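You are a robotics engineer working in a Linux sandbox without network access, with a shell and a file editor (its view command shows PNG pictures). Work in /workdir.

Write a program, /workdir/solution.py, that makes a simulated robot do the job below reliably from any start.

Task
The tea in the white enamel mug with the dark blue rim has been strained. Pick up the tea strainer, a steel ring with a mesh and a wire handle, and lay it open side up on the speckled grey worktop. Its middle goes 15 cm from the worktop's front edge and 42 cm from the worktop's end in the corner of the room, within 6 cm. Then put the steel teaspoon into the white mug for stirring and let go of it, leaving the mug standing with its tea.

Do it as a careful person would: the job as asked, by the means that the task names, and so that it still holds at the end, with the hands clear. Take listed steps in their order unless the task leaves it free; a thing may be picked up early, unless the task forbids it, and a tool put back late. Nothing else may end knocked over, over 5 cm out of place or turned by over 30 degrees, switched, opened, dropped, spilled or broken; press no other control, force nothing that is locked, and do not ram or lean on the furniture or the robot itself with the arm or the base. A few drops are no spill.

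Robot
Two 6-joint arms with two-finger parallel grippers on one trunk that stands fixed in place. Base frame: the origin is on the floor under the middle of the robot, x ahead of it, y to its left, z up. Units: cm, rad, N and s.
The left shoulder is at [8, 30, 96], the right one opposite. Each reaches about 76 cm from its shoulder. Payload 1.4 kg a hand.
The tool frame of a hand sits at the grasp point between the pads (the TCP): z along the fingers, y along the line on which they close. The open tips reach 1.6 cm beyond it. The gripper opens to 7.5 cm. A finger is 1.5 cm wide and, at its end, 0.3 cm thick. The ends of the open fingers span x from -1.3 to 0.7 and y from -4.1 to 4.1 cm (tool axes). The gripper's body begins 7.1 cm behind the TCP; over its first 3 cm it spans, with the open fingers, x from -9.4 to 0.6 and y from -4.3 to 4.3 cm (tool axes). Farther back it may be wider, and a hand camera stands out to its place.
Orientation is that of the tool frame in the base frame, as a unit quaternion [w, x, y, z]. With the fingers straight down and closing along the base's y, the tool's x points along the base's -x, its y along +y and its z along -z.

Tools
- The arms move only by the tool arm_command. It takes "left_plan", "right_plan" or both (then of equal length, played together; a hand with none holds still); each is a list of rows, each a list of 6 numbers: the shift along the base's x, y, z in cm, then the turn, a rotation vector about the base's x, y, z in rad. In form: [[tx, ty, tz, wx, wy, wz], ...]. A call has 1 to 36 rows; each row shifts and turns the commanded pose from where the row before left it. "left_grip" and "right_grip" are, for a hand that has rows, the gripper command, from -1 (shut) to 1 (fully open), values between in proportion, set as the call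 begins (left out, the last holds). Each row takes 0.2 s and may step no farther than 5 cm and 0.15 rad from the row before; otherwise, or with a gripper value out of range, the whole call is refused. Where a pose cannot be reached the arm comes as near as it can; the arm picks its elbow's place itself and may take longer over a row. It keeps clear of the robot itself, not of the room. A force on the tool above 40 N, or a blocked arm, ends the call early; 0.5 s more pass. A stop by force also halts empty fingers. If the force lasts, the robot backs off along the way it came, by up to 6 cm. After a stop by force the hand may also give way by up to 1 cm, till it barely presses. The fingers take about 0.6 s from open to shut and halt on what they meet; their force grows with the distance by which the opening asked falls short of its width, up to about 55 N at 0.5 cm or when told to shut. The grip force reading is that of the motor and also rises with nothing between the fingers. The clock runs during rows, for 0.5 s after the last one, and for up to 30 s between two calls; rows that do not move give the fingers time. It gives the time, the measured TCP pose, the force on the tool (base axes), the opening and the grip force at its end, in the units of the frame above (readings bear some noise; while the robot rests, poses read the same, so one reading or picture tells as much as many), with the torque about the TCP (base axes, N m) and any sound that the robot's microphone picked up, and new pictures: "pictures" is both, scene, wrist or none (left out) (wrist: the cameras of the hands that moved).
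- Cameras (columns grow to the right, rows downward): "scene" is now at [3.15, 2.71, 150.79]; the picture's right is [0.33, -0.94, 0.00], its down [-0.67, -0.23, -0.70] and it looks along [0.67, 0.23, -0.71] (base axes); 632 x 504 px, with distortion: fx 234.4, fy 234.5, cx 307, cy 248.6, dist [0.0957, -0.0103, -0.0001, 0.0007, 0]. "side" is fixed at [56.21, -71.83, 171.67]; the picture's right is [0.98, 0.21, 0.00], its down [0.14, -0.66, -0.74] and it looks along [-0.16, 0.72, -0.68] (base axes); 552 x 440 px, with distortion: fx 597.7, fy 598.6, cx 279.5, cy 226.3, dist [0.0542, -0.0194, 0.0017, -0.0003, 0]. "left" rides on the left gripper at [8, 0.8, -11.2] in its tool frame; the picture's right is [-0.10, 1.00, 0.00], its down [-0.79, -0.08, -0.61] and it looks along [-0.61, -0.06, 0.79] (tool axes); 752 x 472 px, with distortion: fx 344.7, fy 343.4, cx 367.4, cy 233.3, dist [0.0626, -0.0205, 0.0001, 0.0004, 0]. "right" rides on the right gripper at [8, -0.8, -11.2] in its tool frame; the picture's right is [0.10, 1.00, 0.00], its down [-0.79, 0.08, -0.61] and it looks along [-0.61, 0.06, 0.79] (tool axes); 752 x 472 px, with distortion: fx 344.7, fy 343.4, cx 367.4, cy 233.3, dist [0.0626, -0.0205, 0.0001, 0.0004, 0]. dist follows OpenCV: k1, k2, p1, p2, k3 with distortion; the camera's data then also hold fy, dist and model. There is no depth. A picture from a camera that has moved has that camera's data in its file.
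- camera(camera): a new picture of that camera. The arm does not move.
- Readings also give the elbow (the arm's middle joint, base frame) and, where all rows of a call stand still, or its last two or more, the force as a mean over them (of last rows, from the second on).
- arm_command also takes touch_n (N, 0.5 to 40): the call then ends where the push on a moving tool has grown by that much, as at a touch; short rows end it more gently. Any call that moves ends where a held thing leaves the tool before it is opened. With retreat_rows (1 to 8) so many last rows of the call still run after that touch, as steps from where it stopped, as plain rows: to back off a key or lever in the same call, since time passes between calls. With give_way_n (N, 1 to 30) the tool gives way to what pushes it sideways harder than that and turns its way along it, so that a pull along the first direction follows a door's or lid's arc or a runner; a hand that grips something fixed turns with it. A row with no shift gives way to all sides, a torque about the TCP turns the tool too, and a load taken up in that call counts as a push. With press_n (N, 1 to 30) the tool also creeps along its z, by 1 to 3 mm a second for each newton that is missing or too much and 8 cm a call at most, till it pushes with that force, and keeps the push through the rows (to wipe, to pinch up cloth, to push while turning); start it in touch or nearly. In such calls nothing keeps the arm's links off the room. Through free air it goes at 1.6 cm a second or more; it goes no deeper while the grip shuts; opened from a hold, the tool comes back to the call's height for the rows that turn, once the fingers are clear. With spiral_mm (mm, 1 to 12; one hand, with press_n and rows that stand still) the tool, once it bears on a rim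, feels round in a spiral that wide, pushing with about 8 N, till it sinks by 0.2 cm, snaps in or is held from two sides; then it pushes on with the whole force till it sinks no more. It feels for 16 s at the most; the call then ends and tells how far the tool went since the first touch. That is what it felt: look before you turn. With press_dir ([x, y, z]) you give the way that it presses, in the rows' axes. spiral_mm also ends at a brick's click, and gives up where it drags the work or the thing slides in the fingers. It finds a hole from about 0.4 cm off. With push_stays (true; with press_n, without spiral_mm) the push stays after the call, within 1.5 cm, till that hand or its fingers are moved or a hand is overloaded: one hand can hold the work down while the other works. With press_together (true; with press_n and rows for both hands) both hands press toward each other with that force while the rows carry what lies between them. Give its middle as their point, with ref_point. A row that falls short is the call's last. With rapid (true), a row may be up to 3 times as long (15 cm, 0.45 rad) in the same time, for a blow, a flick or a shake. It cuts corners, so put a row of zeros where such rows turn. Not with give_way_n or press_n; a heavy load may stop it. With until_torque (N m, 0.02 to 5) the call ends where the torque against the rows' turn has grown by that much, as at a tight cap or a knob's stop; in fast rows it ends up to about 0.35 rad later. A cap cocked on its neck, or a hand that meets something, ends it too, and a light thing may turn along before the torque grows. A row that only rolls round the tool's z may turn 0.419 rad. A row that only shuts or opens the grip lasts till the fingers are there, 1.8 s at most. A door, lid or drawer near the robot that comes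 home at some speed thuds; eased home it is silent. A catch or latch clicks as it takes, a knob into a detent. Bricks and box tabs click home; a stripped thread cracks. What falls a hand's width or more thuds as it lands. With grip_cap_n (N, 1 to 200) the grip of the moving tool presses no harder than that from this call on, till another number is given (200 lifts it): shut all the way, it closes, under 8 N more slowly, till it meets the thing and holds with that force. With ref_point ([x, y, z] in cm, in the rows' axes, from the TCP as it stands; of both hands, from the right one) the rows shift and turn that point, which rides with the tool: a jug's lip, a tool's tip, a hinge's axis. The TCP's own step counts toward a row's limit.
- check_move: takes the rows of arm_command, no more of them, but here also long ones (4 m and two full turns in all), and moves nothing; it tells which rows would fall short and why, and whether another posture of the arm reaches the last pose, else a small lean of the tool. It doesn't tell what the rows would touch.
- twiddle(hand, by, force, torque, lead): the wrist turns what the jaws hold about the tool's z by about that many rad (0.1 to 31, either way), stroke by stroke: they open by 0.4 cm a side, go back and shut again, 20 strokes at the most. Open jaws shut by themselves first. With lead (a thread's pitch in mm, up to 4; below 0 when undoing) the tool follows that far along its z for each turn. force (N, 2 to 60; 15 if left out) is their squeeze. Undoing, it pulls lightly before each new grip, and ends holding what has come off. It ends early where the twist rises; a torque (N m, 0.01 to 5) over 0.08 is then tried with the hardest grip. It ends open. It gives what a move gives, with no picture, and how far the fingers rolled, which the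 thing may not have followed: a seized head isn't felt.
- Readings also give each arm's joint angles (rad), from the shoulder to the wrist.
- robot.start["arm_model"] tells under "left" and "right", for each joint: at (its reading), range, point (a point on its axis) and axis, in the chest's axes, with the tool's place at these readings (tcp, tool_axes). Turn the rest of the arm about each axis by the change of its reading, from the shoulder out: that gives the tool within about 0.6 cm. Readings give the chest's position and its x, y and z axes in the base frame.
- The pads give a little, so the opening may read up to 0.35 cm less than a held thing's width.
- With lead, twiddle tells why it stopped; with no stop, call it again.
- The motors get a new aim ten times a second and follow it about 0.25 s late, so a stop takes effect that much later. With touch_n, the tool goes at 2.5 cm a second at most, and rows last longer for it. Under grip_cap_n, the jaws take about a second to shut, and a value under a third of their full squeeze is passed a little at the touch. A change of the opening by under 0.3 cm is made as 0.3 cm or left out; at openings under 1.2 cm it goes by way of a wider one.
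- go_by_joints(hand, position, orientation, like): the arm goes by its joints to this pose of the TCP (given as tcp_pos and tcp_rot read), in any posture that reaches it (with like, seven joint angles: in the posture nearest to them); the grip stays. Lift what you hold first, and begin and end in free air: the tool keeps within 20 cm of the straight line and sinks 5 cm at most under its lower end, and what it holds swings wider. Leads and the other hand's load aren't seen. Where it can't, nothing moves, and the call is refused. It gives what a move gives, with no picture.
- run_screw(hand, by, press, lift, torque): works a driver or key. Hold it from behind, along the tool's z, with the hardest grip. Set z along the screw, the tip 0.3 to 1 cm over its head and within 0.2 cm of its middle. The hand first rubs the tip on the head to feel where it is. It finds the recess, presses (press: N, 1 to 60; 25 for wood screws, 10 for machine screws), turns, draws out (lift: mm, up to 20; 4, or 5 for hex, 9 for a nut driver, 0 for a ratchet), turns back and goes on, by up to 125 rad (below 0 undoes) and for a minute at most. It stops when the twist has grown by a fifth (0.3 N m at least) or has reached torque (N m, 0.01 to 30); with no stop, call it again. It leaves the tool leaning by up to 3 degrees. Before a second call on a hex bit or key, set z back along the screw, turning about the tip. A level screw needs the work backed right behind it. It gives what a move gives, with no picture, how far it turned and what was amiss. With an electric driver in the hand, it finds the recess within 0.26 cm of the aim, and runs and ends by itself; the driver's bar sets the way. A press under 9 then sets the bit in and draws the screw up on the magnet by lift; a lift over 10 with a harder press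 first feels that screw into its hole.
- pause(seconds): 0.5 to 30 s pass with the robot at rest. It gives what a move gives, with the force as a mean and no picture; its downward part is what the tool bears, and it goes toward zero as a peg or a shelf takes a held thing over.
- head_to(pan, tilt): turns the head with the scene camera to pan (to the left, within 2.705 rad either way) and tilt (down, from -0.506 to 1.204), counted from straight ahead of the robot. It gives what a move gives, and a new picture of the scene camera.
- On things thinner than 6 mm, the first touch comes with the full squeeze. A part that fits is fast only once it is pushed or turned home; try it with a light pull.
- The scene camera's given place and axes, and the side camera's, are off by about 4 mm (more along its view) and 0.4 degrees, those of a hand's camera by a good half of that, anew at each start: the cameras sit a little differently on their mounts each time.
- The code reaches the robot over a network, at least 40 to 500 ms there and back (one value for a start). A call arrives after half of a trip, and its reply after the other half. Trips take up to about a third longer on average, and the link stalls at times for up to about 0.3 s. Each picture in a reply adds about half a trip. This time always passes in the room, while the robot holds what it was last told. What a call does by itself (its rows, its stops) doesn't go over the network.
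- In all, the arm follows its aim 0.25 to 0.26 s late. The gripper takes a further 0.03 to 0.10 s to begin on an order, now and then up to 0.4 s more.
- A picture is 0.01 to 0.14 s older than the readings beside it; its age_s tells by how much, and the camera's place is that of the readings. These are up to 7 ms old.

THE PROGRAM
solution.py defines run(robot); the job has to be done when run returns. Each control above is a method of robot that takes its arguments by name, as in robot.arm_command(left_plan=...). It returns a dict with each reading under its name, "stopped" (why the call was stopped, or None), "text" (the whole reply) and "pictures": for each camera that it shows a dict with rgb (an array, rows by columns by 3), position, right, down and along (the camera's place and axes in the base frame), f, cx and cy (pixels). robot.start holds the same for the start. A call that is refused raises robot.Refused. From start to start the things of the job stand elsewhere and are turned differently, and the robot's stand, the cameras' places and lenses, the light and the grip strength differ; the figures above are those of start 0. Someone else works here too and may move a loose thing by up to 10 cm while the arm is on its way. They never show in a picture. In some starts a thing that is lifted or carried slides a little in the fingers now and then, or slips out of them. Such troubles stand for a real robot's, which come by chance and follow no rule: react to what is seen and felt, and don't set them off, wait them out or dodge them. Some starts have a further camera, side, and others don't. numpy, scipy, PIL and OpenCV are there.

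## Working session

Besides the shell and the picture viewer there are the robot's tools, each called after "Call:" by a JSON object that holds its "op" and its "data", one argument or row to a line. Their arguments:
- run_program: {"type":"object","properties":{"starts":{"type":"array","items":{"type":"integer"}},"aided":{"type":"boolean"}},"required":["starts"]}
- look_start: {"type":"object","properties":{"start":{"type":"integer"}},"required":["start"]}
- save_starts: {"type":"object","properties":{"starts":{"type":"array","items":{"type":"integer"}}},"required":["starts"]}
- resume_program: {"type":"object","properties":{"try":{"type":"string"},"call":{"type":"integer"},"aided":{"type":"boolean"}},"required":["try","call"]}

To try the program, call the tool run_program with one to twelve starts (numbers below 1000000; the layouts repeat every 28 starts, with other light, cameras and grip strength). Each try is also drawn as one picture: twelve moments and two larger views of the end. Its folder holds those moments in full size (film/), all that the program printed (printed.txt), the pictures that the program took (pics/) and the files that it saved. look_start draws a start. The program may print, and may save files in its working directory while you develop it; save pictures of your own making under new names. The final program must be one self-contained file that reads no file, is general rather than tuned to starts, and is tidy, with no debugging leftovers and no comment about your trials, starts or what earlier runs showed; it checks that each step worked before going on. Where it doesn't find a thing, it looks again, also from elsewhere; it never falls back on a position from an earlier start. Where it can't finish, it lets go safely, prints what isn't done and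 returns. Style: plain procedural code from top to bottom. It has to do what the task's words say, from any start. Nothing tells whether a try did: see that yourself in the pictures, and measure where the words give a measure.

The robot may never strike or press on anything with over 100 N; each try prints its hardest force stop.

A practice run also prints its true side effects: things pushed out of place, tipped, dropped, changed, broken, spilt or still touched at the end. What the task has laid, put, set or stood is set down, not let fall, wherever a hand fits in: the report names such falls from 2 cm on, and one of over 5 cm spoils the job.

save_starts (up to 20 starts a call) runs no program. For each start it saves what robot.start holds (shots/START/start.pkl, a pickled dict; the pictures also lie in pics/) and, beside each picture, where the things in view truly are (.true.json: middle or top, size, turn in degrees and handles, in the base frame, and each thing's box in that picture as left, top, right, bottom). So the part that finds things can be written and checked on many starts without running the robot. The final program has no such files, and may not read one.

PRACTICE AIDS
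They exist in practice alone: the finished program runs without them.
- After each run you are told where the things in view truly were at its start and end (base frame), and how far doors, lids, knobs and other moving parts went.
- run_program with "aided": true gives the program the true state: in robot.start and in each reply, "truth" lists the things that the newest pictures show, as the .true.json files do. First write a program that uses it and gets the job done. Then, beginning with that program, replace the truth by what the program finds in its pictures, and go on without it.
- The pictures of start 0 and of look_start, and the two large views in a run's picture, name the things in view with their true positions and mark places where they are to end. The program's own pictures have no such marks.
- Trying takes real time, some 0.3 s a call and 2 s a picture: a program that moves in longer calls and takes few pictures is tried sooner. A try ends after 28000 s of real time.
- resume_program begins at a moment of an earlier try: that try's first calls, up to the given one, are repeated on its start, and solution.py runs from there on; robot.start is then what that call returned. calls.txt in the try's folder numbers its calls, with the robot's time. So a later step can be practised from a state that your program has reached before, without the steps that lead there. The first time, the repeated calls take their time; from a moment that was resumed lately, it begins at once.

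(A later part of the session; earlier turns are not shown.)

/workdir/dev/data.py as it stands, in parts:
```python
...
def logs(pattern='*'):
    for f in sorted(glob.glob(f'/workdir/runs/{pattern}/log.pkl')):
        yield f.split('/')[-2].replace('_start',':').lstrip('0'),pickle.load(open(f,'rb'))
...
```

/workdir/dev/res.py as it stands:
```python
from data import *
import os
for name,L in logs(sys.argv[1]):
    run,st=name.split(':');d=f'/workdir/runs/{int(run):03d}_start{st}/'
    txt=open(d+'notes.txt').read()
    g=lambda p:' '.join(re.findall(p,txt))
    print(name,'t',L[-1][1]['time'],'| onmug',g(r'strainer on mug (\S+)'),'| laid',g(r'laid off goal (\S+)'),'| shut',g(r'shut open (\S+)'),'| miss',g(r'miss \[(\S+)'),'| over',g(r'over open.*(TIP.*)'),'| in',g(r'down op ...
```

```bash
cd /workdir && cut -c1-200 runs/016_start10/notes.txt | tail -42
```

```text
mug 0.39
spoon on worktop 0.46 [55.34 -1.46] -163.63
spoon plan [right [-3.8 180 40] [0 -8 3.4] 5.59 to 45.3 -8 -60 15 2.36 11.3]
  look right [-9 -3 3 -15 0] hid 0 steep 36.96 dist 24.46 cost 2.95
  see spoon 1 score [0.29] moved [-0.4 0.1 -1.5 5.4 -4.8 6.4]
  see spoon 0.55 score [0.25] moved [-0.7 0.4 -0 5 1.5 1.1]
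  touch [0.01 0.03 0.01] [4.3 5.1 6.4 6.5] lag 1.83
  see spoon 1 score [0.16] moved [-0.3 0.2 -0.1 5.6 2.6 0.4]
  miss [0.26 -0.13] over worktop -0.27
  error [1.14 0.6 -0.44]
  55 shut open 0.16 Fz 3.8 true [55.9 -1.4 92.1] -148 82 off [0.1 0.4 0.2]
  56 lifted open 0.16 Fz -2.2 true [55.4 -1.6 94.6] -148 81 off [0 0.5 0.1]
  57 over open 0.16 Fz -2.2 true [46.3 -7.9 95.9] -55 105 off [1.4 0.1 0.3]
  touch [0.46 0.34 0.39 0.08 0.04 0.09] [1.1 2.2 1.4 0.7 4.8 3.7 5.1] lag 1.58
  64 down open 0.16 Fz 5.1 true [46.8 -7.3 92.6] -55 107 off [1.4 -0 0.3]
  67 free open 3.35 Fz -0.7 true [46.3 -7.7 91.8] -69 176 off [0.9 2.7 -4.1]
mug 0.39
spoon on worktop 0.4 [45.42 -6.16] -78.3
spoon plan [left [-2.8 0 25] [0 8 3.4] 1.54 3.07]
  look left [-3 3 6 0 0] hid 0 steep 42.57 dist 27.07 cost 2.06
  see spoon 1 score [0.31 0.26 0.23 0.35] moved [-0.6 0.6 -0.9 0.2 3.8 3.1]
  see spoon 0.55 score [0.24 0.21 0.2 0.37] moved [1.7 -0 -0 -2.3 -1.5 6.8]
  touch [0.26 0.34 0.38 0.44 0.06 -0 0.03] [0.8 1.2 2.8 2.1 2 4.6 7.1 7.8] lag 1.82
  see spoon 1 score [0.26 0.24 0.17 0.33] moved [-0.3 -0.1 -0.1 -3.4 1.1 0.8]
  miss [0.28 0.03] over worktop -0.3
  error [0.61 -1.09 -0.43]
  90 shut open 0.59 Fz 5.6 true [46.1 -7.9 91.7] -66 178 off [0.3 -1.5 -0.3]
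  91 lifted open 0.59 Fz -2.1 true [45.9 -7.7 94.6] -66 178 off [0.3 -1.6 -0.3]
  dip [60 66 330 0.8 1.87] hold -2.5
mug 0.35
  97 over open 0.59 Fz -1.9 true [47.8 2.7 108] 52 104 off [0.1 -1.8 0] TIP [-0.1 -2.2 10.5] err [-0.2 -2.4 -0.1]
  98 down open 0.59 Fz 0 true [48.4 3.8 98.1] 54 104 off [0.1 -1.7 0.1] TIP [0.2 -1 0.5] err [-0.3 -2.3 -0.1]
  101 free open 2.59 Fz -4.6 true [48.2 5.6 96.6] 13 49 off [0.6 -2.5 -6] TIP [3.6 0.2 0.5] err [3.8 -3.7 -4.7]
mug 0.37
  look left [3 3 6 15 100] hid 0.08 steep 55.31 dist 26.71 cost 2.23
  see mug 1.5 score [0.48] moved [-0.8 0.5 -0.5 -2.6 -0.1 -0]
spoon in mug 0.44
mug 0.37
  look left [-3 0 0 0 0] hid 0.06 steep 42.66 dist 28.57 cost 2.86
  see mug 1.5 score [0.49] moved [-0.2 0.4 -0.5 -1.7 -0.8 -0]
strainer on worktop 0.16 [55.92 21.92] -15.7
  strainer off [-0.6 -0.3 -0.2 0.3 3 1.3] laid off goal 1.59
```

View /workdir/runs/016_start10/film.png

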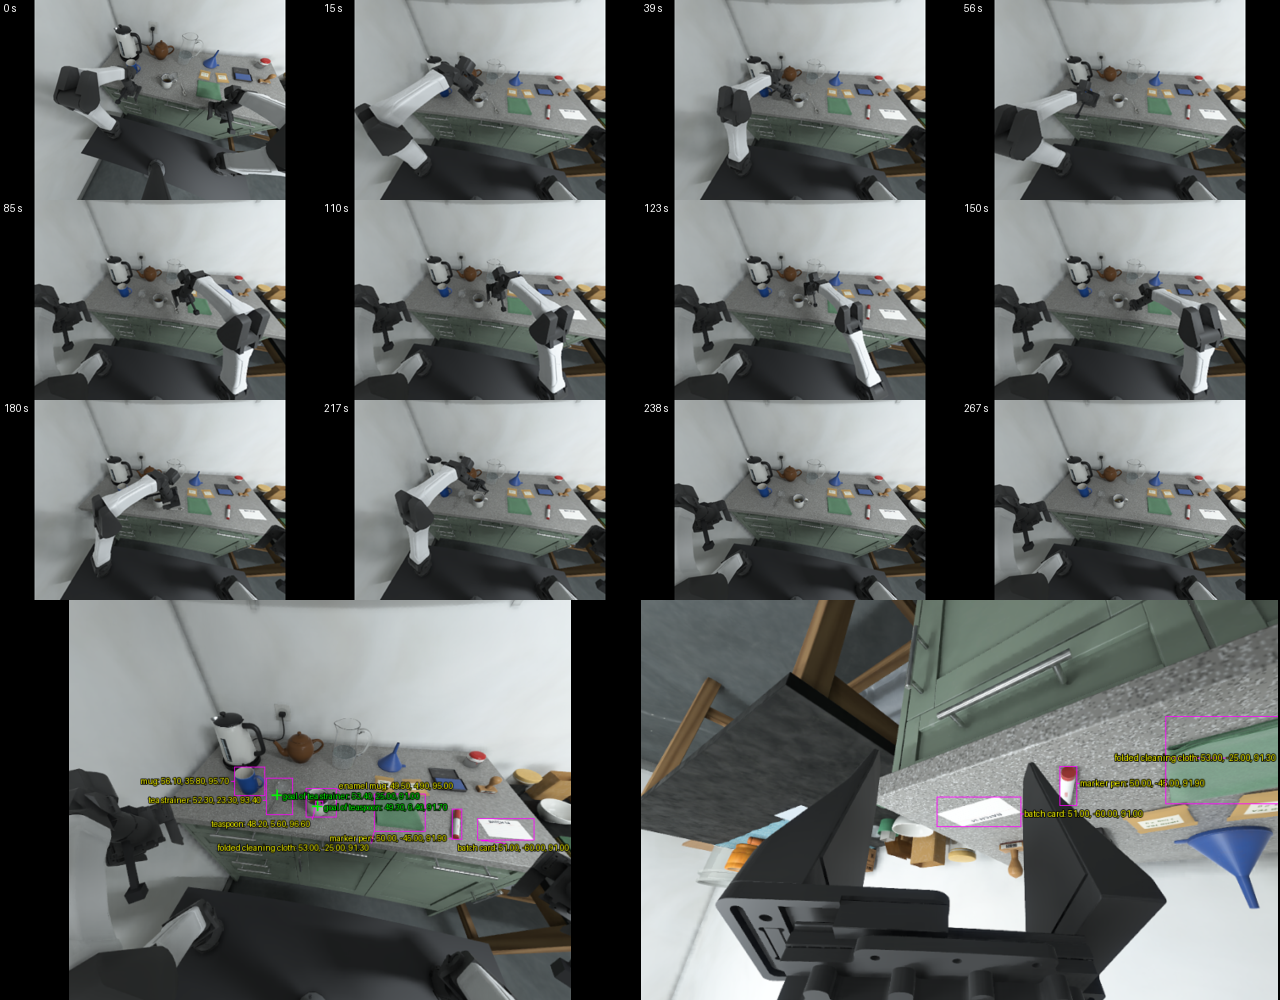

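```bash
cd /workdir/dev && cat pics.py && python3 pics.py 2 0.8 16:10:overlook
```

```text
import sys,glob,pickle; sys.path.insert(0,'/workdir/dev')
from show import grid,proj
import cv2,numpy as np
# usage: pics.py cols scale run:start:tag,tag ...
ims=[]
for a in sys.argv[3:]:
    run,st,tags=a.split(':');tags=tags.split(',')
    L=pickle.load(open(f'/workdir/runs/{int(run):03d}_start{st}/log.pkl','rb'))
    for i,(t,r,c) in enumerate(L):
        for cam,p in r['pictures'].items():
            if t in tags or str(i) in tags or t+'/'+cam in tags:
                im=p['rgb'][:,:,::-1].copy()
                if cam in('left','right'): im=im[::-1,::-1].copy()
                else:
                    u=proj(p,[52,3,95.])[0];im=cv2.resize(cv2.getRectSubPix(im,(251,157),tuple(map(float,u))),None,fx=3,fy=3,interpolation=cv2.INTER_CUBIC)
                cv2.putText(im,f'{st}: {i} {t}',(5,25),0,.9,(0,0,255),2);ims.append(im)
grid(ims,int(sys.argv[1]),'/workdir/v/a.png',float(sys.argv[2]))
```

View /workdir/v/a.png

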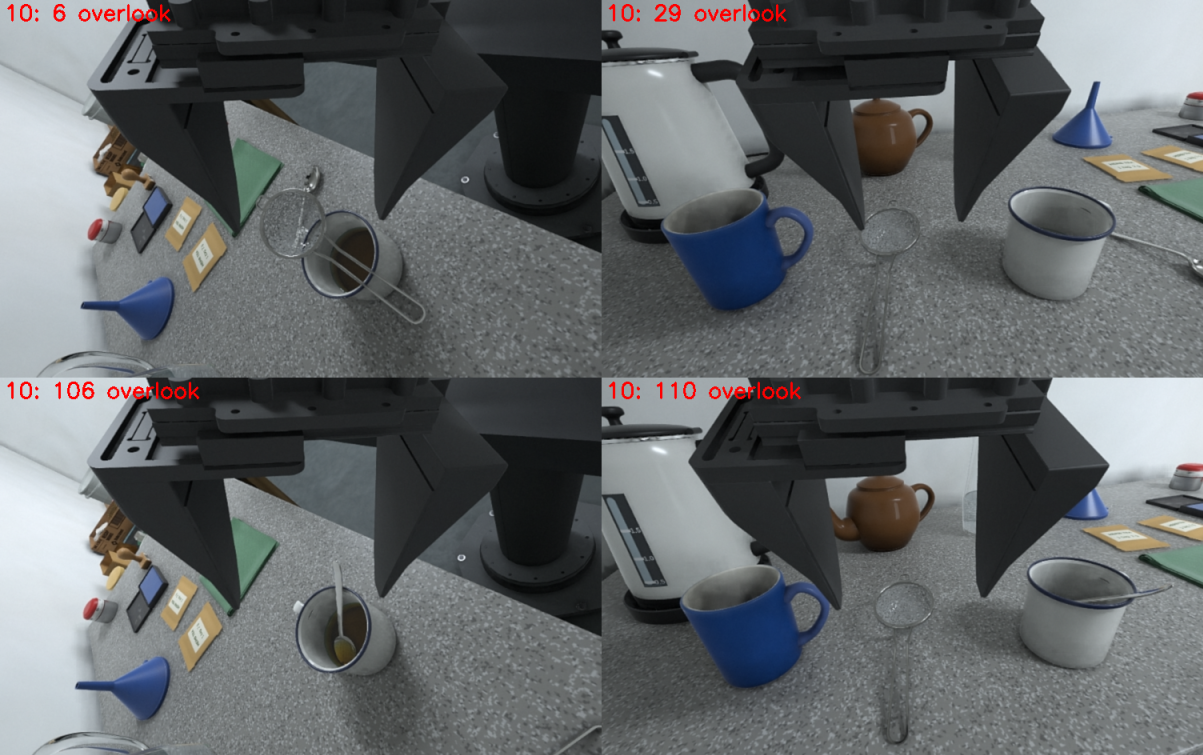

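```bash
cd /workdir/dev && grep -n "strainer on" ../runs/016_start10/notes.txt; cat t16.py; cat data.py
```

```text
5:strainer on mug 0.27
22:strainer on worktop 0.16 [56.3 21.68] -17.35
71:strainer on worktop 0.16 [55.92 21.92] -15.7
# strainer on the worktop in overlooks: scores and masks
import lib,io
from lib import *
ims=[]
for name,cam,p,T,r in pictures(['overlook'],sys.argv[1],('left','right')):
    if T['tea strainer']['centre'][2]>95: continue
    if sys.argv[2:] and ':'.join(name.split(':')[1:3]) not in sys.argv[2:]: continue
    job={'laid':None,'ruled out':[],'set down':True,'expected':np.array(T['tea strainer']['centre'][:2])};true_world(job,T)
    b=T['mug'];job['mugs']=[job['mug'],shift(*b['centre'][:2],WORKTOP)@turn('z',b['yaw'])@shift(-1.9,0,0)@np.diag([*BLUE_MUG_SIZE,1])]
    v=mkview(cam,p,r)
    e=fit(v,mug_outline,job['mug'],MUG['doubt']*1.4,MUG['pivot'])[0]@np.linalg.inv(job['mug'])
    v={**copy_of(v),'matrix':v['matrix']@e,'eye':eye_in(v,e)}
    print(name,end=' ');find_strainer(job,v)
    w=bare_worktop(job,v);im=bgr(v);im[w['hidden']>0,2]=255;ims.append(im[::-1,::-1].copy())
grid(ims[:6],2,'/workdir/v/a.png',0.6)
import sys,glob,pickle,json,re; sys.path.insert(0,'/workdir/dev')
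import numpy as np
from kin import start,truth
def logs(pattern='*'):
    for f in sorted(glob.glob(f'/workdir/runs/{pattern}/log.pkl')):
        yield f.split('/')[-2].replace('_start',':').lstrip('0'),pickle.load(open(f,'rb'))
def pictures(tags,pattern='00[56]*',cams=('scene','left','right')):
    for name,L in logs(pattern):
        T={}
        for i,(t,r,c) in enumerate(L):
            T={**T,**{x['name']:x for x in r.get('truth',[])}}
            for cam,p in r['pictures'].items():
                if t in tags and cam in cams: yield f'{name}:{i}:{t}',cam,p,T,r
def shots():
    for s in sorted(int(f.split('/')[-1]) for f in glob.glob('/workdir/shots/*')):
        r=start(s); yield f'{s}','scene',r['pictures']['scene'],truth(s),r
```

```bash
cd /workdir/dev && python3 t16.py '016*'; tail -3 notes.txt 2>/dev/null
```

```text
16:10:29:overlook strainer on worktop 0.16 [56.88 21.83] -16.88
16:10:106:overlook strainer on worktop 0.06 [43.59 -9.65] 92.72
16:10:110:overlook strainer on worktop 0.16 [56.98 21.81] -17.09
```

View /workdir/v/a.png

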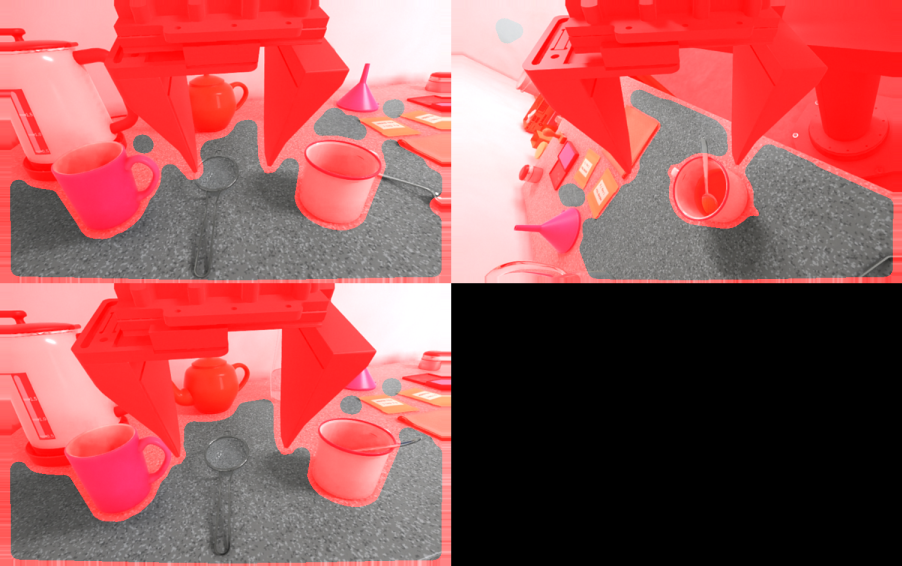

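Call:
{"op": "run_program", "data": {
  "starts": [12,15,19,20,25,27,39,42,45,54],
  "aided": true
}}

```text
start 12: the program ran to its end; ended at 188 s after 94 calls; force stops 0; side effects: none; picture: runs/017_start12/film.png
truly, at the start (base frame, cm): tea strainer middle [49.7, -2.5, 100.7], turned -90.0 degrees; store unit worktop top [68.4, -8.0, 91.0], turned -90.0 degrees; teaspoon middle [64.1, -11.5, 91.7], turned 48.0 degrees; enamel mug middle [50.0, -4.3, 95.0], turned -80.0 degrees; folded cleaning cloth middle [53.0, -30.0, 91.3], its own corners [[44.9, -21.8, 91.1], [44.8, -22.5, 91.3], [45.3, -22.4, 91.4], [45.6, -22.1, 91.6]], 26% lying open; mug middle [56.1, 26.5, 95.7], turned -90.0 degrees; marker pen middle [50.0, -50.0, 91.9], turned -20.0 degrees; top store unit drawer middle [62.2, 35.7, 77.9], slid to 0.0 (shut 0.0, open 47.5); kettle switch middle [65.3, 38.3, 94.8], turned to 0.0 degrees (shut 0.0, open 14.0); labelled sachet middle [68.0, -27.0, 91.4]; labelled sachet middle [68.0, -40.0, 91.4]; left store unit cupboard drawer middle [62.2, -10.4, 77.9], slid to 0.0 (shut 0.0, open 47.5); batch card middle [51.0, -65.0, 91.0], its own corners [[46.8, -58.9, 91.0], [47.7, -71.6, 91.0], [55.2, -71.1, 91.0], [54.3, -58.4, 91.0]], 100% lying open; second store unit drawer middle [62.2, 35.7, 63.5], slid to 0.0 (shut 0.0, open 47.5); right store unit cupboard drawer middle [62.2, -54.1, 77.9], slid to 0.0 (shut 0.0, open 47.5)
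truly, at the end (base frame, cm): tea strainer middle [51.7, 18.2, 93.4], turned -49.0 degrees; store unit worktop top [68.4, -8.0, 91.0], turned -90.0 degrees; teaspoon middle [50.6, -4.3, 96.7], turned 84.0 degrees; enamel mug middle [50.0, -4.3, 95.0], turned -80.0 degrees; marker pen middle [50.0, -50.0, 91.9], turned -20.0 degrees; folded cleaning cloth middle [53.0, -30.0, 91.3], its own corners [[44.9, -21.8, 91.1], [44.8, -22.5, 91.3], [45.3, -22.4, 91.4], [45.6, -22.1, 91.6]], 26% lying open; mug middle [56.1, 26.5, 95.7], turned -90.0 degrees; batch card middle [51.0, -65.0, 91.0], its own corners [[46.8, -58.9, 91.0], [47.7, -71.6, 91.0], [55.2, -71.1, 91.0], [54.3, -58.4, 91.0]], 100% lying open
truly, parts that move: top store unit drawer slides from 0 (shut) to 475 (open) mm: 0 at the start, 0 to 0 on the way, 0 at the end; kettle switch turns from 0 (shut) to 14 (open) degrees: 0 at the start, 0 to 0 on the way, 0 at the end; left store unit cupboard drawer slides from 0 (shut) to 475 (open) mm: 0 at the start, 0 to 0 on the way, 0 at the end; second store unit drawer slides from 0 (shut) to 475 (open) mm: 0 at the start, 0 to 0 on the way, 0 at the end; right store unit cupboard drawer slides from 0 (shut) to 475 (open) mm: 0 at the start, 0 to 0 on the way, 0 at the end; kettle lid turns from 0 (shut) to 82 (open) degrees: -0 at the start, -0 to -0 on the way, -0 at the end

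start 15: the program ran to its end; ended at 156 s after 68 calls; force stops 0; side effects: none; picture: runs/017_start15/film.png
truly, at the start (base frame, cm): tea strainer middle [41.6, 10.8, 100.7], turned -90.0 degrees; store unit worktop top [63.4, -3.0, 91.0], turned -90.0 degrees; teaspoon middle [40.7, -9.1, 91.7], turned 77.0 degrees; enamel mug middle [41.9, 9.0, 95.0], turned -80.0 degrees; mug middle [47.9, 39.7, 95.7], turned -90.0 degrees; marker pen middle [45.0, -45.0, 91.9], turned -20.0 degrees; batch card middle [46.0, -60.0, 91.0], its own corners [[41.8, -53.9, 91.0], [42.7, -66.6, 91.0], [50.2, -66.1, 91.0], [49.3, -53.4, 91.0]], 100% lying open; kettle switch middle [60.3, 43.3, 94.8], turned to 0.0 degrees (shut 0.0, open 14.0); folded cleaning cloth middle [48.0, -25.0, 91.3], its own corners [[39.9, -16.8, 91.1], [39.8, -17.5, 91.3], [40.3, -17.4, 91.4], [40.6, -17.1, 91.6]], 26% lying open; top store unit drawer middle [57.2, 40.7, 77.9], slid to 0.0 (shut 0.0, open 47.5); right store unit cupboard drawer middle [57.2, -49.1, 77.9], slid to 0.0 (shut 0.0, open 47.5); labelled sachet middle [63.0, -35.0, 91.4]; kettle middle [70.0, 45.7, 102.4], turned -90.0 degrees; kettle lid middle [70.1, 48.5, 112.5], turned to -0.0 degrees (shut 0.0, open 82.0)
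truly, at the end (base frame, cm): tea strainer middle [46.9, 24.0, 93.4], turned 1.0 degrees; store unit worktop top [63.4, -3.0, 91.0], turned -90.0 degrees; teaspoon middle [42.6, 8.7, 96.9], turned 132.0 degrees; enamel mug middle [41.9, 9.0, 95.0], turned -80.0 degrees; marker pen middle [45.0, -45.0, 91.9], turned -20.0 degrees; mug middle [47.9, 39.7, 95.7], turned -90.0 degrees; batch card middle [46.0, -60.0, 91.0], its own corners [[41.8, -53.9, 91.0], [42.7, -66.6, 91.0], [50.2, -66.1, 91.0], [49.3, -53.4, 91.0]], 100% lying open; folded cleaning cloth middle [48.0, -25.0, 91.3], its own corners [[39.9, -16.8, 91.1], [39.8, -17.5, 91.3], [40.3, -17.4, 91.4], [40.6, -17.1, 91.6]], 26% lying open; kettle switch middle [60.3, 43.3, 94.8], turned to 0.0 degrees (shut 0.0, open 14.0)
truly, parts that move: kettle switch turns from 0 (shut) to 14 (open) degrees: 0 at the start, 0 to 0 on the way, 0 at the end; top store unit drawer slides from 0 (shut) to 475 (open) mm: 0 at the start, 0 to 0 on the way, 0 at the end; right store unit cupboard drawer slides from 0 (shut) to 475 (open) mm: 0 at the start, 0 to 0 on the way, 0 at the end; kettle lid turns from 0 (shut) to 82 (open) degrees: -0 at the start, -0 to -0 on the way, -0 at the end; left store unit cupboard drawer slides from 0 (shut) to 475 (open) mm: 0 at the start, 0 to 0 on the way, 0 at the end; second store unit drawer slides from 0 (shut) to 475 (open) mm: 0 at the start, 0 to 0 on the way, 0 at the end

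start 19: the program ran to its end; ended at 145 s after 70 calls; force stops 0; side effects: none; picture: runs/017_start19/film.png
truly, at the start (base frame, cm): tea strainer middle [49.7, 1.6, 100.7], turned -90.0 degrees; store unit worktop top [68.4, -3.0, 91.0], turned -90.0 degrees; teaspoon middle [62.3, -6.3, 91.7], turned 55.0 degrees; enamel mug middle [50.0, -0.2, 95.0], turned -80.0 degrees; folded cleaning cloth middle [53.0, -25.0, 91.3], its own corners [[44.9, -16.8, 91.1], [44.8, -17.5, 91.3], [45.3, -17.4, 91.4], [45.6, -17.1, 91.6]], 26% lying open; marker pen middle [50.0, -45.0, 91.9], turned -20.0 degrees; mug middle [56.1, 30.5, 95.7], turned -90.0 degrees; top store unit drawer middle [62.2, 40.7, 77.9], slid to 0.0 (shut 0.0, open 47.5); labelled sachet middle [68.0, -35.0, 91.4]; kettle switch middle [65.3, 43.3, 94.8], turned to 0.0 degrees (shut 0.0, open 14.0); right store unit cupboard drawer middle [62.2, -49.1, 77.9], slid to 0.0 (shut 0.0, open 47.5); labelled sachet middle [68.0, -22.0, 91.4]; left store unit cupboard drawer middle [62.2, -5.4, 77.9], slid to 0.0 (shut 0.0, open 47.5); second store unit drawer middle [62.2, 40.7, 63.5], slid to 0.0 (shut 0.0, open 47.5)
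truly, at the end (base frame, cm): tea strainer middle [51.4, 23.6, 93.4], turned -47.0 degrees; store unit worktop top [68.4, -3.0, 91.0], turned -90.0 degrees; teaspoon middle [49.3, -0.7, 96.9], turned 81.0 degrees; enamel mug middle [50.0, -0.2, 95.0], turned -80.0 degrees; marker pen middle [50.0, -45.0, 91.9], turned -20.0 degrees; batch card middle [51.0, -60.0, 91.0], its own corners [[46.8, -53.9, 91.0], [47.7, -66.6, 91.0], [55.2, -66.1, 91.0], [54.3, -53.4, 91.0]], 100% lying open; mug middle [56.1, 30.5, 95.7], turned -90.0 degrees; folded cleaning cloth middle [53.0, -25.0, 91.3], its own corners [[44.9, -16.8, 91.1], [44.8, -17.5, 91.3], [45.3, -17.4, 91.4], [45.6, -17.1, 91.6]], 26% lying open
truly, parts that move: top store unit drawer slides from 0 (shut) to 475 (open) mm: 0 at the start, 0 to 0 on the way, 0 at the end; kettle switch turns from 0 (shut) to 14 (open) degrees: 0 at the start, 0 to 0 on the way, 0 at the end; right store unit cupboard drawer slides from 0 (shut) to 475 (open) mm: 0 at the start, 0 to 0 on the way, 0 at the end; left store unit cupboard drawer slides from 0 (shut) to 475 (open) mm: 0 at the start, 0 to 0 on the way, 0 at the end; second store unit drawer slides from 0 (shut) to 475 (open) mm: 0 at the start, 0 to 0 on the way, 0 at the end; kettle lid turns from 0 (shut) to 82 (open) degrees: -0 at the start, -0 to -0 on the way, -0 at the end

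start 20: the program ran to its end; ended at 174 s after 75 calls; force stops 0; side effects: none; picture: runs/017_start20/film.png
truly, at the start (base frame, cm): tea strainer middle [48.6, 5.8, 100.7], turned -90.0 degrees; store unit worktop top [73.4, -8.0, 91.0], turned -90.0 degrees; teaspoon middle [62.2, -11.8, 91.7], turned 41.0 degrees; enamel mug middle [48.9, 4.0, 95.0], turned -80.0 degrees; mug middle [54.9, 34.7, 95.7], turned -90.0 degrees; folded cleaning cloth middle [58.0, -30.0, 91.3], its own corners [[49.9, -21.8, 91.1], [49.8, -22.5, 91.3], [50.3, -22.4, 91.4], [50.6, -22.1, 91.6]], 26% lying open; marker pen middle [55.0, -50.0, 91.9], turned -20.0 degrees; top store unit drawer middle [67.2, 35.7, 77.9], slid to 0.0 (shut 0.0, open 47.5); kettle switch middle [70.3, 38.3, 94.8], turned to 0.0 degrees (shut 0.0, open 14.0); labelled sachet middle [73.0, -27.0, 91.4]; left store unit cupboard drawer middle [67.2, -10.4, 77.9], slid to 0.0 (shut 0.0, open 47.5); batch card middle [56.0, -65.0, 91.0], its own corners [[51.8, -58.9, 91.0], [52.7, -71.6, 91.0], [60.2, -71.1, 91.0], [59.3, -58.4, 91.0]], 100% lying open; labelled sachet middle [73.0, -40.0, 91.4]
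truly, at the end (base frame, cm): tea strainer middle [58.6, 19.9, 93.4], turned 0.0 degrees; store unit worktop top [73.4, -8.0, 91.0], turned -90.0 degrees; teaspoon middle [47.0, 5.0, 96.7], turned -17.0 degrees; enamel mug middle [48.9, 4.0, 95.0], turned -80.0 degrees; mug middle [54.9, 34.7, 95.7], turned -90.0 degrees; marker pen middle [55.0, -50.0, 91.9], turned -20.0 degrees; folded cleaning cloth middle [58.0, -30.0, 91.3], its own corners [[49.9, -21.8, 91.1], [49.8, -22.5, 91.3], [50.3, -22.4, 91.4], [50.6, -22.1, 91.6]], 26% lying open; batch card middle [56.0, -65.0, 91.0], its own corners [[51.8, -58.9, 91.0], [52.7, -71.6, 91.0], [60.2, -71.1, 91.0], [59.3, -58.4, 91.0]], 100% lying open
truly, parts that move: top store unit drawer slides from 0 (shut) to 475 (open) mm: 0 at the start, 0 to 0 on the way, 0 at the end; kettle switch turns from 0 (shut) to 14 (open) degrees: 0 at the start, 0 to 0 on the way, 0 at the end; left store unit cupboard drawer slides from 0 (shut) to 475 (open) mm: 0 at the start, 0 to 0 on the way, 0 at the end; kettle lid turns from 0 (shut) to 82 (open) degrees: -0 at the start, -0 to -0 on the way, -0 at the end; second store unit drawer slides from 0 (shut) to 475 (open) mm: 0 at the start, 0 to 0 on the way, 0 at the end; right store unit cupboard drawer slides from 0 (shut) to 475 (open) mm: 0 at the start, 0 to 0 on the way, 0 at the end
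Setback: the spoon isn't where it was expected

start 25: the program ran to its end; ended at 144 s after 69 calls; force stops 0; side effects: none; picture: runs/017_start25/film.png
truly, at the start (base frame, cm): tea strainer middle [49.7, 3.7, 100.7], turned -90.0 degrees; store unit worktop top [68.4, -3.0, 91.0], turned -90.0 degrees; teaspoon middle [54.6, -8.1, 91.7], turned -178.0 degrees; enamel mug middle [50.0, 1.9, 95.0], turned -80.0 degrees; folded cleaning cloth middle [53.0, -25.0, 91.3], its own corners [[44.9, -16.8, 91.1], [44.8, -17.5, 91.3], [45.3, -17.4, 91.4], [45.6, -17.1, 91.6]], 26% lying open; marker pen middle [50.0, -45.0, 91.9], turned -20.0 degrees; mug middle [56.1, 32.6, 95.7], turned -90.0 degrees; top store unit drawer middle [62.2, 40.7, 77.9], slid to 0.0 (shut 0.0, open 47.5); batch card middle [51.0, -60.0, 91.0], its own corners [[46.8, -53.9, 91.0], [47.7, -66.6, 91.0], [55.2, -66.1, 91.0], [54.3, -53.4, 91.0]], 100% lying open; kettle switch middle [65.3, 43.3, 94.8], turned to 0.0 degrees (shut 0.0, open 14.0); labelled sachet middle [68.0, -35.0, 91.4]; right store unit cupboard drawer middle [62.2, -49.1, 77.9], slid to 0.0 (shut 0.0, open 47.5); labelled sachet middle [68.0, -22.0, 91.4]; left store unit cupboard drawer middle [62.2, -5.4, 77.9], slid to 0.0 (shut 0.0, open 47.5); second store unit drawer middle [62.2, 40.7, 63.5], slid to 0.0 (shut 0.0, open 47.5)
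truly, at the end (base frame, cm): tea strainer middle [52.9, 24.2, 93.4], turned -40.0 degrees; store unit worktop top [68.4, -3.0, 91.0], turned -90.0 degrees; teaspoon middle [52.1, 2.5, 97.2], turned 174.0 degrees; enamel mug middle [50.0, 1.9, 95.0], turned -80.0 degrees; marker pen middle [50.0, -45.0, 91.9], turned -20.0 degrees; mug middle [56.1, 32.6, 95.7], turned -90.0 degrees; batch card middle [51.0, -60.0, 91.0], its own corners [[46.8, -53.9, 91.0], [47.7, -66.6, 91.0], [55.2, -66.1, 91.0], [54.3, -53.4, 91.0]], 100% lying open; folded cleaning cloth middle [53.0, -25.0, 91.3], its own corners [[44.9, -16.8, 91.1], [44.8, -17.5, 91.3], [45.3, -17.4, 91.4], [45.6, -17.1, 91.6]], 26% lying open
truly, parts that move: top store unit drawer slides from 0 (shut) to 475 (open) mm: 0 at the start, 0 to 0 on the way, 0 at the end; kettle switch turns from 0 (shut) to 14 (open) degrees: 0 at the start, 0 to 0 on the way, 0 at the end; right store unit cupboard drawer slides from 0 (shut) to 475 (open) mm: 0 at the start, 0 to 0 on the way, 0 at the end; left store unit cupboard drawer slides from 0 (shut) to 475 (open) mm: 0 at the start, 0 to 0 on the way, 0 at the end; second store unit drawer slides from 0 (shut) to 475 (open) mm: 0 at the start, 0 to 0 on the way, 0 at the end; kettle lid turns from 0 (shut) to 82 (open) degrees: -0 at the start, -0 to -0 on the way, -0 at the end

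start 27: the program ran to its end; ended at 165 s after 72 calls; force stops 0; side effects: none; picture: runs/017_start27/film.png
truly, at the start (base frame, cm): tea strainer middle [49.7, 10.7, 100.7], turned -90.0 degrees; store unit worktop top [68.4, -8.0, 91.0], turned -90.0 degrees; teaspoon middle [58.8, -8.6, 91.7], turned -4.0 degrees; enamel mug middle [50.0, 8.9, 95.0], turned -80.0 degrees; folded cleaning cloth middle [53.0, -30.0, 91.3], its own corners [[44.9, -21.8, 91.1], [44.8, -22.5, 91.3], [45.3, -22.4, 91.4], [45.6, -22.1, 91.6]], 26% lying open; marker pen middle [50.0, -50.0, 91.9], turned -20.0 degrees; mug middle [56.1, 39.6, 95.7], turned -90.0 degrees; top store unit drawer middle [62.2, 35.7, 77.9], slid to 0.0 (shut 0.0, open 47.5); kettle switch middle [65.3, 38.3, 94.8], turned to 0.0 degrees (shut 0.0, open 14.0); labelled sachet middle [68.0, -27.0, 91.4]; left store unit cupboard drawer middle [62.2, -10.4, 77.9], slid to 0.0 (shut 0.0, open 47.5); labelled sachet middle [68.0, -40.0, 91.4]; batch card middle [51.0, -65.0, 91.0], its own corners [[46.8, -58.9, 91.0], [47.7, -71.6, 91.0], [55.2, -71.1, 91.0], [54.3, -58.4, 91.0]], 100% lying open; second store unit drawer middle [62.2, 35.7, 63.5], slid to 0.0 (shut 0.0, open 47.5); right store unit cupboard drawer middle [62.2, -54.1, 77.9], slid to 0.0 (shut 0.0, open 47.5)
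truly, at the end (base frame, cm): tea strainer middle [52.8, 19.6, 93.4], turned -15.0 degrees; store unit worktop top [68.4, -8.0, 91.0], turned -90.0 degrees; teaspoon middle [47.8, 10.0, 96.8], turned 22.0 degrees; enamel mug middle [50.0, 8.9, 95.0], turned -80.0 degrees; marker pen middle [50.0, -50.0, 91.9], turned -20.0 degrees; mug middle [56.1, 39.6, 95.7], turned -90.0 degrees; folded cleaning cloth middle [53.0, -30.0, 91.3], its own corners [[44.9, -21.8, 91.1], [44.8, -22.5, 91.3], [45.3, -22.4, 91.4], [45.6, -22.1, 91.6]], 26% lying open; batch card middle [51.0, -65.0, 91.0], its own corners [[46.8, -58.9, 91.0], [47.7, -71.6, 91.0], [55.2, -71.1, 91.0], [54.3, -58.4, 91.0]], 100% lying open
truly, parts that move: top store unit drawer slides from 0 (shut) to 475 (open) mm: 0 at the start, 0 to 0 on the way, 0 at the end; kettle switch turns from 0 (shut) to 14 (open) degrees: 0 at the start, 0 to 0 on the way, 0 at the end; left store unit cupboard drawer slides from 0 (shut) to 475 (open) mm: 0 at the start, 0 to 0 on the way, 0 at the end; second store unit drawer slides from 0 (shut) to 475 (open) mm: 0 at the start, 0 to 0 on the way, 0 at the end; right store unit cupboard drawer slides from 0 (shut) to 475 (open) mm: 0 at the start, 0 to 0 on the way, 0 at the end; kettle lid turns from 0 (shut) to 82 (open) degrees: -0 at the start, -0 to -0 on the way, -0 at the end

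start 39: the program ran to its end; ended at 248 s after 115 calls; force stops 0; side effects: none; picture: runs/017_start39/film.png
truly, at the start (base frame, cm): tea strainer middle [49.7, 1.3, 100.7], turned -90.0 degrees; store unit worktop top [68.4, -8.0, 91.0], turned -90.0 degrees; teaspoon middle [63.7, -13.6, 91.7], turned -127.0 degrees; enamel mug middle [50.0, -0.5, 95.0], turned -80.0 degrees; folded cleaning cloth middle [53.0, -30.0, 91.3], its own corners [[44.9, -21.8, 91.1], [44.8, -22.5, 91.3], [45.3, -22.4, 91.4], [45.6, -22.1, 91.6]], 26% lying open; mug middle [56.1, 30.2, 95.7], turned -90.0 degrees; marker pen middle [50.0, -50.0, 91.9], turned -20.0 degrees; top store unit drawer middle [62.2, 35.7, 77.9], slid to 0.0 (shut 0.0, open 47.5); kettle switch middle [65.3, 38.3, 94.8], turned to 0.0 degrees (shut 0.0, open 14.0); labelled sachet middle [68.0, -27.0, 91.4]; left store unit cupboard drawer middle [62.2, -10.4, 77.9], slid to 0.0 (shut 0.0, open 47.5); labelled sachet middle [68.0, -40.0, 91.4]; second store unit drawer middle [62.2, 35.7, 63.5], slid to 0.0 (shut 0.0, open 47.5); batch card middle [51.0, -65.0, 91.0], its own corners [[46.8, -58.9, 91.0], [47.7, -71.6, 91.0], [55.2, -71.1, 91.0], [54.3, -58.4, 91.0]], 100% lying open; right store unit cupboard drawer middle [62.2, -54.1, 77.9], slid to 0.0 (shut 0.0, open 47.5)
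truly, at the end (base frame, cm): tea strainer middle [53.4, 18.9, 93.4], turned -15.0 degrees; store unit worktop top [68.4, -8.0, 91.0], turned -90.0 degrees; teaspoon middle [51.2, 0.0, 96.9], turned -179.0 degrees; enamel mug middle [50.0, -0.5, 95.0], turned -80.0 degrees; marker pen middle [50.0, -50.0, 91.9], turned -20.0 degrees; folded cleaning cloth middle [53.0, -30.0, 91.3], its own corners [[44.9, -21.8, 91.1], [44.8, -22.5, 91.3], [45.3, -22.4, 91.4], [45.6, -22.1, 91.6]], 26% lying open; mug middle [56.1, 30.2, 95.7], turned -90.0 degrees; batch card middle [51.0, -65.0, 91.0], its own corners [[46.8, -58.9, 91.0], [47.7, -71.6, 91.0], [55.2, -71.1, 91.0], [54.3, -58.4, 91.0]], 100% lying open
truly, parts that move: top store unit drawer slides from 0 (shut) to 475 (open) mm: 0 at the start, 0 to 0 on the way, 0 at the end; kettle switch turns from 0 (shut) to 14 (open) degrees: 0 at the start, 0 to 0 on the way, 0 at the end; left store unit cupboard drawer slides from 0 (shut) to 475 (open) mm: 0 at the start, 0 to 0 on the way, 0 at the end; second store unit drawer slides from 0 (shut) to 475 (open) mm: 0 at the start, 0 to 0 on the way, 0 at the end; right store unit cupboard drawer slides from 0 (shut) to 475 (open) mm: 0 at the start, 0 to 0 on the way, 0 at the end; kettle lid turns from 0 (shut) to 82 (open) degrees: -0 at the start, -0 to -0 on the way, -0 at the end

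start 42: the program ran to its end; ended at 160 s after 72 calls; force stops 0; side effects: none; picture: runs/017_start42/film.png
truly, at the start (base frame, cm): tea strainer middle [58.1, 5.8, 100.7], turned -90.0 degrees; store unit worktop top [83.4, -8.0, 91.0], turned -90.0 degrees; teaspoon middle [58.9, -16.2, 91.7], turned 142.0 degrees; enamel mug middle [58.4, 4.0, 95.0], turned -80.0 degrees; mug middle [64.4, 34.7, 95.7], turned -90.0 degrees; folded cleaning cloth middle [68.0, -30.0, 91.3], its own corners [[59.9, -21.8, 91.1], [59.8, -22.5, 91.3], [60.3, -22.4, 91.4], [60.6, -22.1, 91.6]], 26% lying open; marker pen middle [65.0, -50.0, 91.9], turned -20.0 degrees; top store unit drawer middle [77.2, 35.7, 77.9], slid to 0.0 (shut 0.0, open 47.5); kettle switch middle [80.3, 38.3, 94.8], turned to 0.0 degrees (shut 0.0, open 14.0); batch card middle [66.0, -65.0, 91.0], its own corners [[61.8, -58.9, 91.0], [62.7, -71.6, 91.0], [70.2, -71.1, 91.0], [69.3, -58.4, 91.0]], 100% lying open; labelled sachet middle [83.0, -27.0, 91.4]; left store unit cupboard drawer middle [77.2, -10.4, 77.9], slid to 0.0 (shut 0.0, open 47.5); labelled sachet middle [83.0, -40.0, 91.4]
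truly, at the end (base frame, cm): tea strainer middle [69.3, 20.8, 93.4], turned -1.0 degrees; store unit worktop top [83.4, -8.0, 91.0], turned -90.0 degrees; teaspoon middle [60.0, 5.3, 96.8], turned -177.0 degrees; enamel mug middle [58.4, 4.1, 95.0], turned -80.0 degrees
truly, parts that move: top store unit drawer slides from 0 (shut) to 475 (open) mm: 0 at the start, 0 to 0 on the way, 0 at the end; kettle switch turns from 0 (shut) to 14 (open) degrees: 0 at the start, 0 to 0 on the way, 0 at the end; left store unit cupboard drawer slides from 0 (shut) to 475 (open) mm: 0 at the start, 0 to 0 on the way, 0 at the end; kettle lid turns from 0 (shut) to 82 (open) degrees: -0 at the start, -0 to -0 on the way, -0 at the end; second store unit drawer slides from 0 (shut) to 475 (open) mm: 0 at the start, 0 to 0 on the way, 0 at the end; right store unit cupboard drawer slides from 0 (shut) to 475 (open) mm: 0 at the start, 0 to 0 on the way, 0 at the end

start 45: the program ran to its end; ended at 297 s after 150 calls; force stops 0; side effects: none; picture: runs/017_start45/film.png
truly, at the start (base frame, cm): tea strainer middle [64.7, 2.1, 100.7], turned -90.0 degrees; store unit worktop top [83.4, -8.0, 91.0], turned -90.0 degrees; teaspoon middle [62.6, -11.2, 91.7], turned -172.0 degrees; enamel mug middle [65.0, 0.3, 95.0], turned -80.0 degrees; folded cleaning cloth middle [68.0, -30.0, 91.3], its own corners [[59.9, -21.8, 91.1], [59.8, -22.5, 91.3], [60.3, -22.4, 91.4], [60.6, -22.1, 91.6]], 26% lying open; mug middle [71.1, 31.1, 95.7], turned -90.0 degrees; top store unit drawer middle [77.2, 35.7, 77.9], slid to 0.0 (shut 0.0, open 47.5); kettle switch middle [80.3, 38.3, 94.8], turned to 0.0 degrees (shut 0.0, open 14.0); labelled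 sachet middle [83.0, -27.0, 91.4]; batch card middle [66.0, -65.0, 91.0], its own corners [[61.8, -58.9, 91.0], [62.7, -71.6, 91.0], [70.2, -71.1, 91.0], [69.3, -58.4, 91.0]], 100% lying open; left store unit cupboard drawer middle [77.2, -10.4, 77.9], slid to 0.0 (shut 0.0, open 47.5); labelled sachet middle [83.0, -40.0, 91.4]
truly, at the end (base frame, cm): tea strainer middle [66.2, 18.2, 93.4], turned -19.0 degrees; store unit worktop top [83.4, -8.0, 91.0], turned -90.0 degrees; teaspoon middle [64.2, 1.2, 96.7], turned -41.0 degrees; enamel mug middle [66.4, -0.4, 95.0], turned -74.0 degrees
truly, parts that move: top store unit drawer slides from 0 (shut) to 475 (open) mm: 0 at the start, 0 to 0 on the way, 0 at the end; kettle switch turns from 0 (shut) to 14 (open) degrees: 0 at the start, 0 to 0 on the way, 0 at the end; left store unit cupboard drawer slides from 0 (shut) to 475 (open) mm: 0 at the start, 0 to 0 on the way, 0 at the end; kettle lid turns from 0 (shut) to 82 (open) degrees: -0 at the start, -0 to -0 on the way, -0 at the end; second store unit drawer slides from 0 (shut) to 475 (open) mm: 0 at the start, 0 to 0 on the way, 0 at the end

start 54: the program ran to its end; ended at 232 s after 108 calls; force stops 0; side effects: none; picture: runs/017_start54/film.png
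truly, at the start (base frame, cm): tea strainer middle [49.7, -1.5, 100.7], turned -90.0 degrees; store unit worktop top [68.4, -8.0, 91.0], turned -90.0 degrees; teaspoon middle [63.9, -8.5, 91.7], turned 137.0 degrees; enamel mug middle [50.0, -3.3, 95.0], turned -80.0 degrees; folded cleaning cloth middle [53.0, -30.0, 91.3], its own corners [[44.9, -21.8, 91.1], [44.8, -22.5, 91.3], [45.3, -22.4, 91.4], [45.6, -22.1, 91.6]], 26% lying open; mug middle [56.1, 27.4, 95.7], turned -90.0 degrees; marker pen middle [50.0, -50.0, 91.9], turned -20.0 degrees; top store unit drawer middle [62.2, 35.7, 77.9], slid to 0.0 (shut 0.0, open 47.5); kettle switch middle [65.3, 38.3, 94.8], turned to 0.0 degrees (shut 0.0, open 14.0); labelled sachet middle [68.0, -27.0, 91.4]; labelled sachet middle [68.0, -40.0, 91.4]; left store unit cupboard drawer middle [62.2, -10.4, 77.9], slid to 0.0 (shut 0.0, open 47.5); second store unit drawer middle [62.2, 35.7, 63.5], slid to 0.0 (shut 0.0, open 47.5); right store unit cupboard drawer middle [62.2, -54.1, 77.9], slid to 0.0 (shut 0.0, open 47.5)
truly, at the end (base frame, cm): tea strainer middle [51.4, 18.9, 93.4], turned -45.0 degrees; store unit worktop top [68.4, -8.0, 91.0], turned -90.0 degrees; teaspoon middle [52.5, -1.5, 97.4], turned 179.0 degrees; enamel mug middle [50.0, -3.0, 95.0], turned -78.0 degrees; marker pen middle [50.0, -50.0, 91.9], turned -20.0 degrees; folded cleaning cloth middle [53.0, -30.0, 91.3], its own corners [[44.9, -21.8, 91.1], [44.8, -22.5, 91.3], [45.3, -22.4, 91.4], [45.6, -22.1, 91.6]], 26% lying open; mug middle [56.1, 27.4, 95.7], turned -90.0 degrees; batch card middle [51.0, -65.0, 91.0], its own corners [[46.8, -58.9, 91.0], [47.7, -71.6, 91.0], [55.2, -71.1, 91.0], [54.3, -58.4, 91.0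]], 100% lying open
truly, parts that move: top store unit drawer slides from 0 (shut) to 475 (open) mm: 0 at the start, 0 to 0 on the way, 0 at the end; kettle switch turns from 0 (shut) to 14 (open) degrees: 0 at the start, 0 to 0 on the way, 0 at the end; left store unit cupboard drawer slides from 0 (shut) to 475 (open) mm: 0 at the start, 0 to 0 on the way, 0 at the end; second store unit drawer slides from 0 (shut) to 475 (open) mm: 0 at the start, 0 to 0 on the way, 0 at the end; right store unit cupboard drawer slides from 0 (shut) to 475 (open) mm: 0 at the start, 0 to 0 on the way, 0 at the end; kettle lid turns from 0 (shut) to 82 (open) degrees: -0 at the start, -0 to -0 on the way, -0 at the end
```

```bash
cd /workdir/dev && python3 res.py '017*' | cut -c1-260; grep -v "see \|look \|^mug\|touch" ../runs/017_start45/notes.txt | tail -36 | cut -c1-170; python3 - <<'E'
from data import *
for name,L in logs('017*'):
    last=None
    for i,(t,r,c) in enumerate(L):
        for x in r.get('truth',[]):
            if x['name']=='enamel mug':
                p=np.array(x['centre'])
                if last is not None and np.linalg.norm(p-last)>0.15: print(name,i,t,p-last,x.get('tilt'))
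                last=p
E
```

```text
17:12 t 188.1 | onmug 0.2 | laid 2.77 2.72 | shut 1.75 0.57 | miss -0.98 -1.59 0.1 | over TIP [0.7 0.6 12.5] err [0.6 0.5 1.8] | in [1.5 1.6 3.1] | seen 0.33
17:15 t 155.7 | onmug 0.25 | laid 1.64 1.77 | shut 1.76 0.65 | miss -0.43 | over TIP [-1.2 -0.8 9.5] err [-1 -1 -1.1] | in [-0.7 0.3 0.4] | seen 0.35
17:19 t 144.6 | onmug 0.3 | laid 1.85 2.15 | shut 1.74 0.7 | miss -0 | over TIP [-0.7 0.1 11.1] err [-0.8 -0.2 0.6] | in [-0 1.1 1.8] | seen 0.35
17:20 t 173.8 | onmug 0.35 | laid 0.2 0.17 | shut 1.75 0.1 | miss -0.15 | over TIP [-0.3 -2.7 9] err [-0.4 -2.6 -0.9] | in [1.2 -1.9 0.4] | seen 0.36
17:25 t 143.8 | onmug 0.27 | laid 2.33 2.09 | shut 1.74 0.66 | miss -0.53 | over TIP [0.1 -0.6 10.5] err [0.5 -0.7 -0.1] | in [-1.6 -0.7 2] | seen 0.32
17:27 t 165.3 | onmug 0.27 | laid 0.29 0.33 | shut 1.75 0.72 | miss 0.46 | over TIP [-0.3 -0.3 10] err [-0.4 -0.1 -0.4] | in [1 0.3 0.8] | seen 0.31
17:39 t 248.1 | onmug 0.22 | laid 0.2 0.74 | shut 1.74 0.44 0.13 | miss -2.28 -0.05 -0.19 | over TIP [-1.4 -1.7 11] err [-1 -1.8 0.4] | in [-3.2 -1.2 1.6] | seen 0.4
17:42 t 160.1 | onmug 0.24 | laid 0.65 0.38 | shut 1.74 0.62 | miss -0.09 | over TIP [-1.3 -0.3 11.2] err [-1 -0.3 0.9] | in [-2.9 -0.4 3.4] | seen 0.46
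17:45 t 296.6 | onmug 0.21 | laid 3.25 2.91 | shut 0.23 0.51 0.55 | miss -1.6 -0.28 1.16 -1.58 -0.72 | over TIP [-1.3 -1.2 13.3] err [-1.7 -1.2 2.6] | in [0.7 -1.7 4.1] | seen 0.31
17:54 t 232.3 | onmug 0.25 | laid 1.25 1.3 | shut 1.76 0.18 0.64 | miss 0.36 0.33 | over TIP [0.4 0.5 10.1] err [0.7 0.4 -0.6] | in [-0.8 0 0.8] | seen 0.31
  strainer off [0.3 0.5 -0.1 -0.1 0.8 -0.4]  18.13
strainer plan [left -11.6 45 0 28 6.07 6.83 4.5]
  error [0.45 -0.02 -0.7]
  15 shut open 0.23 Fz 1.1 true [64.8 2.6 101.1] -99 57 off [-0.7 0.5 0.8]
  16 lifted open 0.23 Fz -2.6 true [64.6 2.6 103.2] -99 59 off [-0.8 0.2 0.6]
  17 over open 0.23 Fz 1.4 true [67 18.9 98.9] -18 28 off [-1.2 -0.8 1]
  26 down open 0.23 Fz 2.1 true [67.2 18.8 94.4] -18 28 off [-1.2 -0.8 1]
  29 free open 4.95 Fz -2.7 true [66.2 18.2 93.4] -19 3 off [1.5 0 -1.5]
strainer on worktop 0.23 [71.24 15.67] -19.53
  strainer off [1.1 -0.7 -0.7 -0.1 3 -0.5] laid off goal 3.25
spoon on worktop 0.5 [63.28 -11.5] -171.87
spoon plan [right [0.6 180 40] [0 0 3.4] 0.36 to 59.5 -2 -60 45 6.25 12.48]
  miss [-1.6 -0.34] over worktop 0.98
  miss [-0.28 0.01] over worktop 0.91
  error [-0.56 0.92 0.82]
  63 shut open 0.51 Fz 4 true [62.7 -11 91.7] -171 7 off [-0.8 0.3 -0.2]
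  64 lifted open 0.51 Fz -3.9 true [62.4 -11.1 95.4] -171 7 off [-0.7 0.3 -0.2]
  66 over open 0.51 Fz 0.6 true [58.7 -1.9 95.6] -56 51 off [-0.3 0.5 0.2]
  73 down open 0.51 Fz 3 true [59.1 -1.9 92.1] -56 53 off [-0.3 0.4 0.2]
  76 free open 3.39 Fz -2.2 true [59.6 -1.6 91.7] -57 18 off [1.3 3.9 -2.4]
spoon on worktop 0.48 [59.78 -2.07] -56.85
spoon plan [left [-3.8 0 50] [0 0 3.4] 1.82 4.32]
  miss [1.16 0.11] over worktop -0.95
  miss [-1.58 0.25] over worktop -0.91
  miss [-0.72 0.36] over worktop -0.84
  error [1.57 -1.23 -0.85]
  126 shut open 0.55 Fz 2.7 true [59.9 -1.6 91.7] -59 18 off [-0.1 1.2 -0.1]
  127 lifted open 0.55 Fz -3.1 true [59.3 -1.3 93.2] -60 18 off [-0.2 1.2 -0.1]
  dip [345 52 255 0.8 1.7] hold -4.42
  133 over open 0.55 Fz 0 true [60.4 1.4 109.7] -18 91 off [-1.1 -1.3 2.5] TIP [-1.3 -1.2 13.3] err [-1.7 -1.2 2.6]
  134 down open 0.55 Fz 0.7 true [62.4 0.9 100.5] -18 91 off [-1.1 -1.2 2.5] TIP [0.7 -1.7 4.1] err [-1.6 -1.1 2.6]
  137 free open 2.65 Fz -2.2 true [64.2 1.2 96.7] -41 51 off [2.4 -3.7 -3.8] TIP [1.6 -3.3 0.5] err [1 -5.5 -3.4]
spoon in mug 0.31
strainer on worktop 0.15 [71.7 16.11] -18.34
strainer on worktop 0.43 [71.52 15.77] -20.66
  strainer off [1.3 -0.6 -0.8 -0.4 3 -1.6] laid off goal 2.91
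17:45 114 arm_command [ 1.  -0.6  0. ] 0
```

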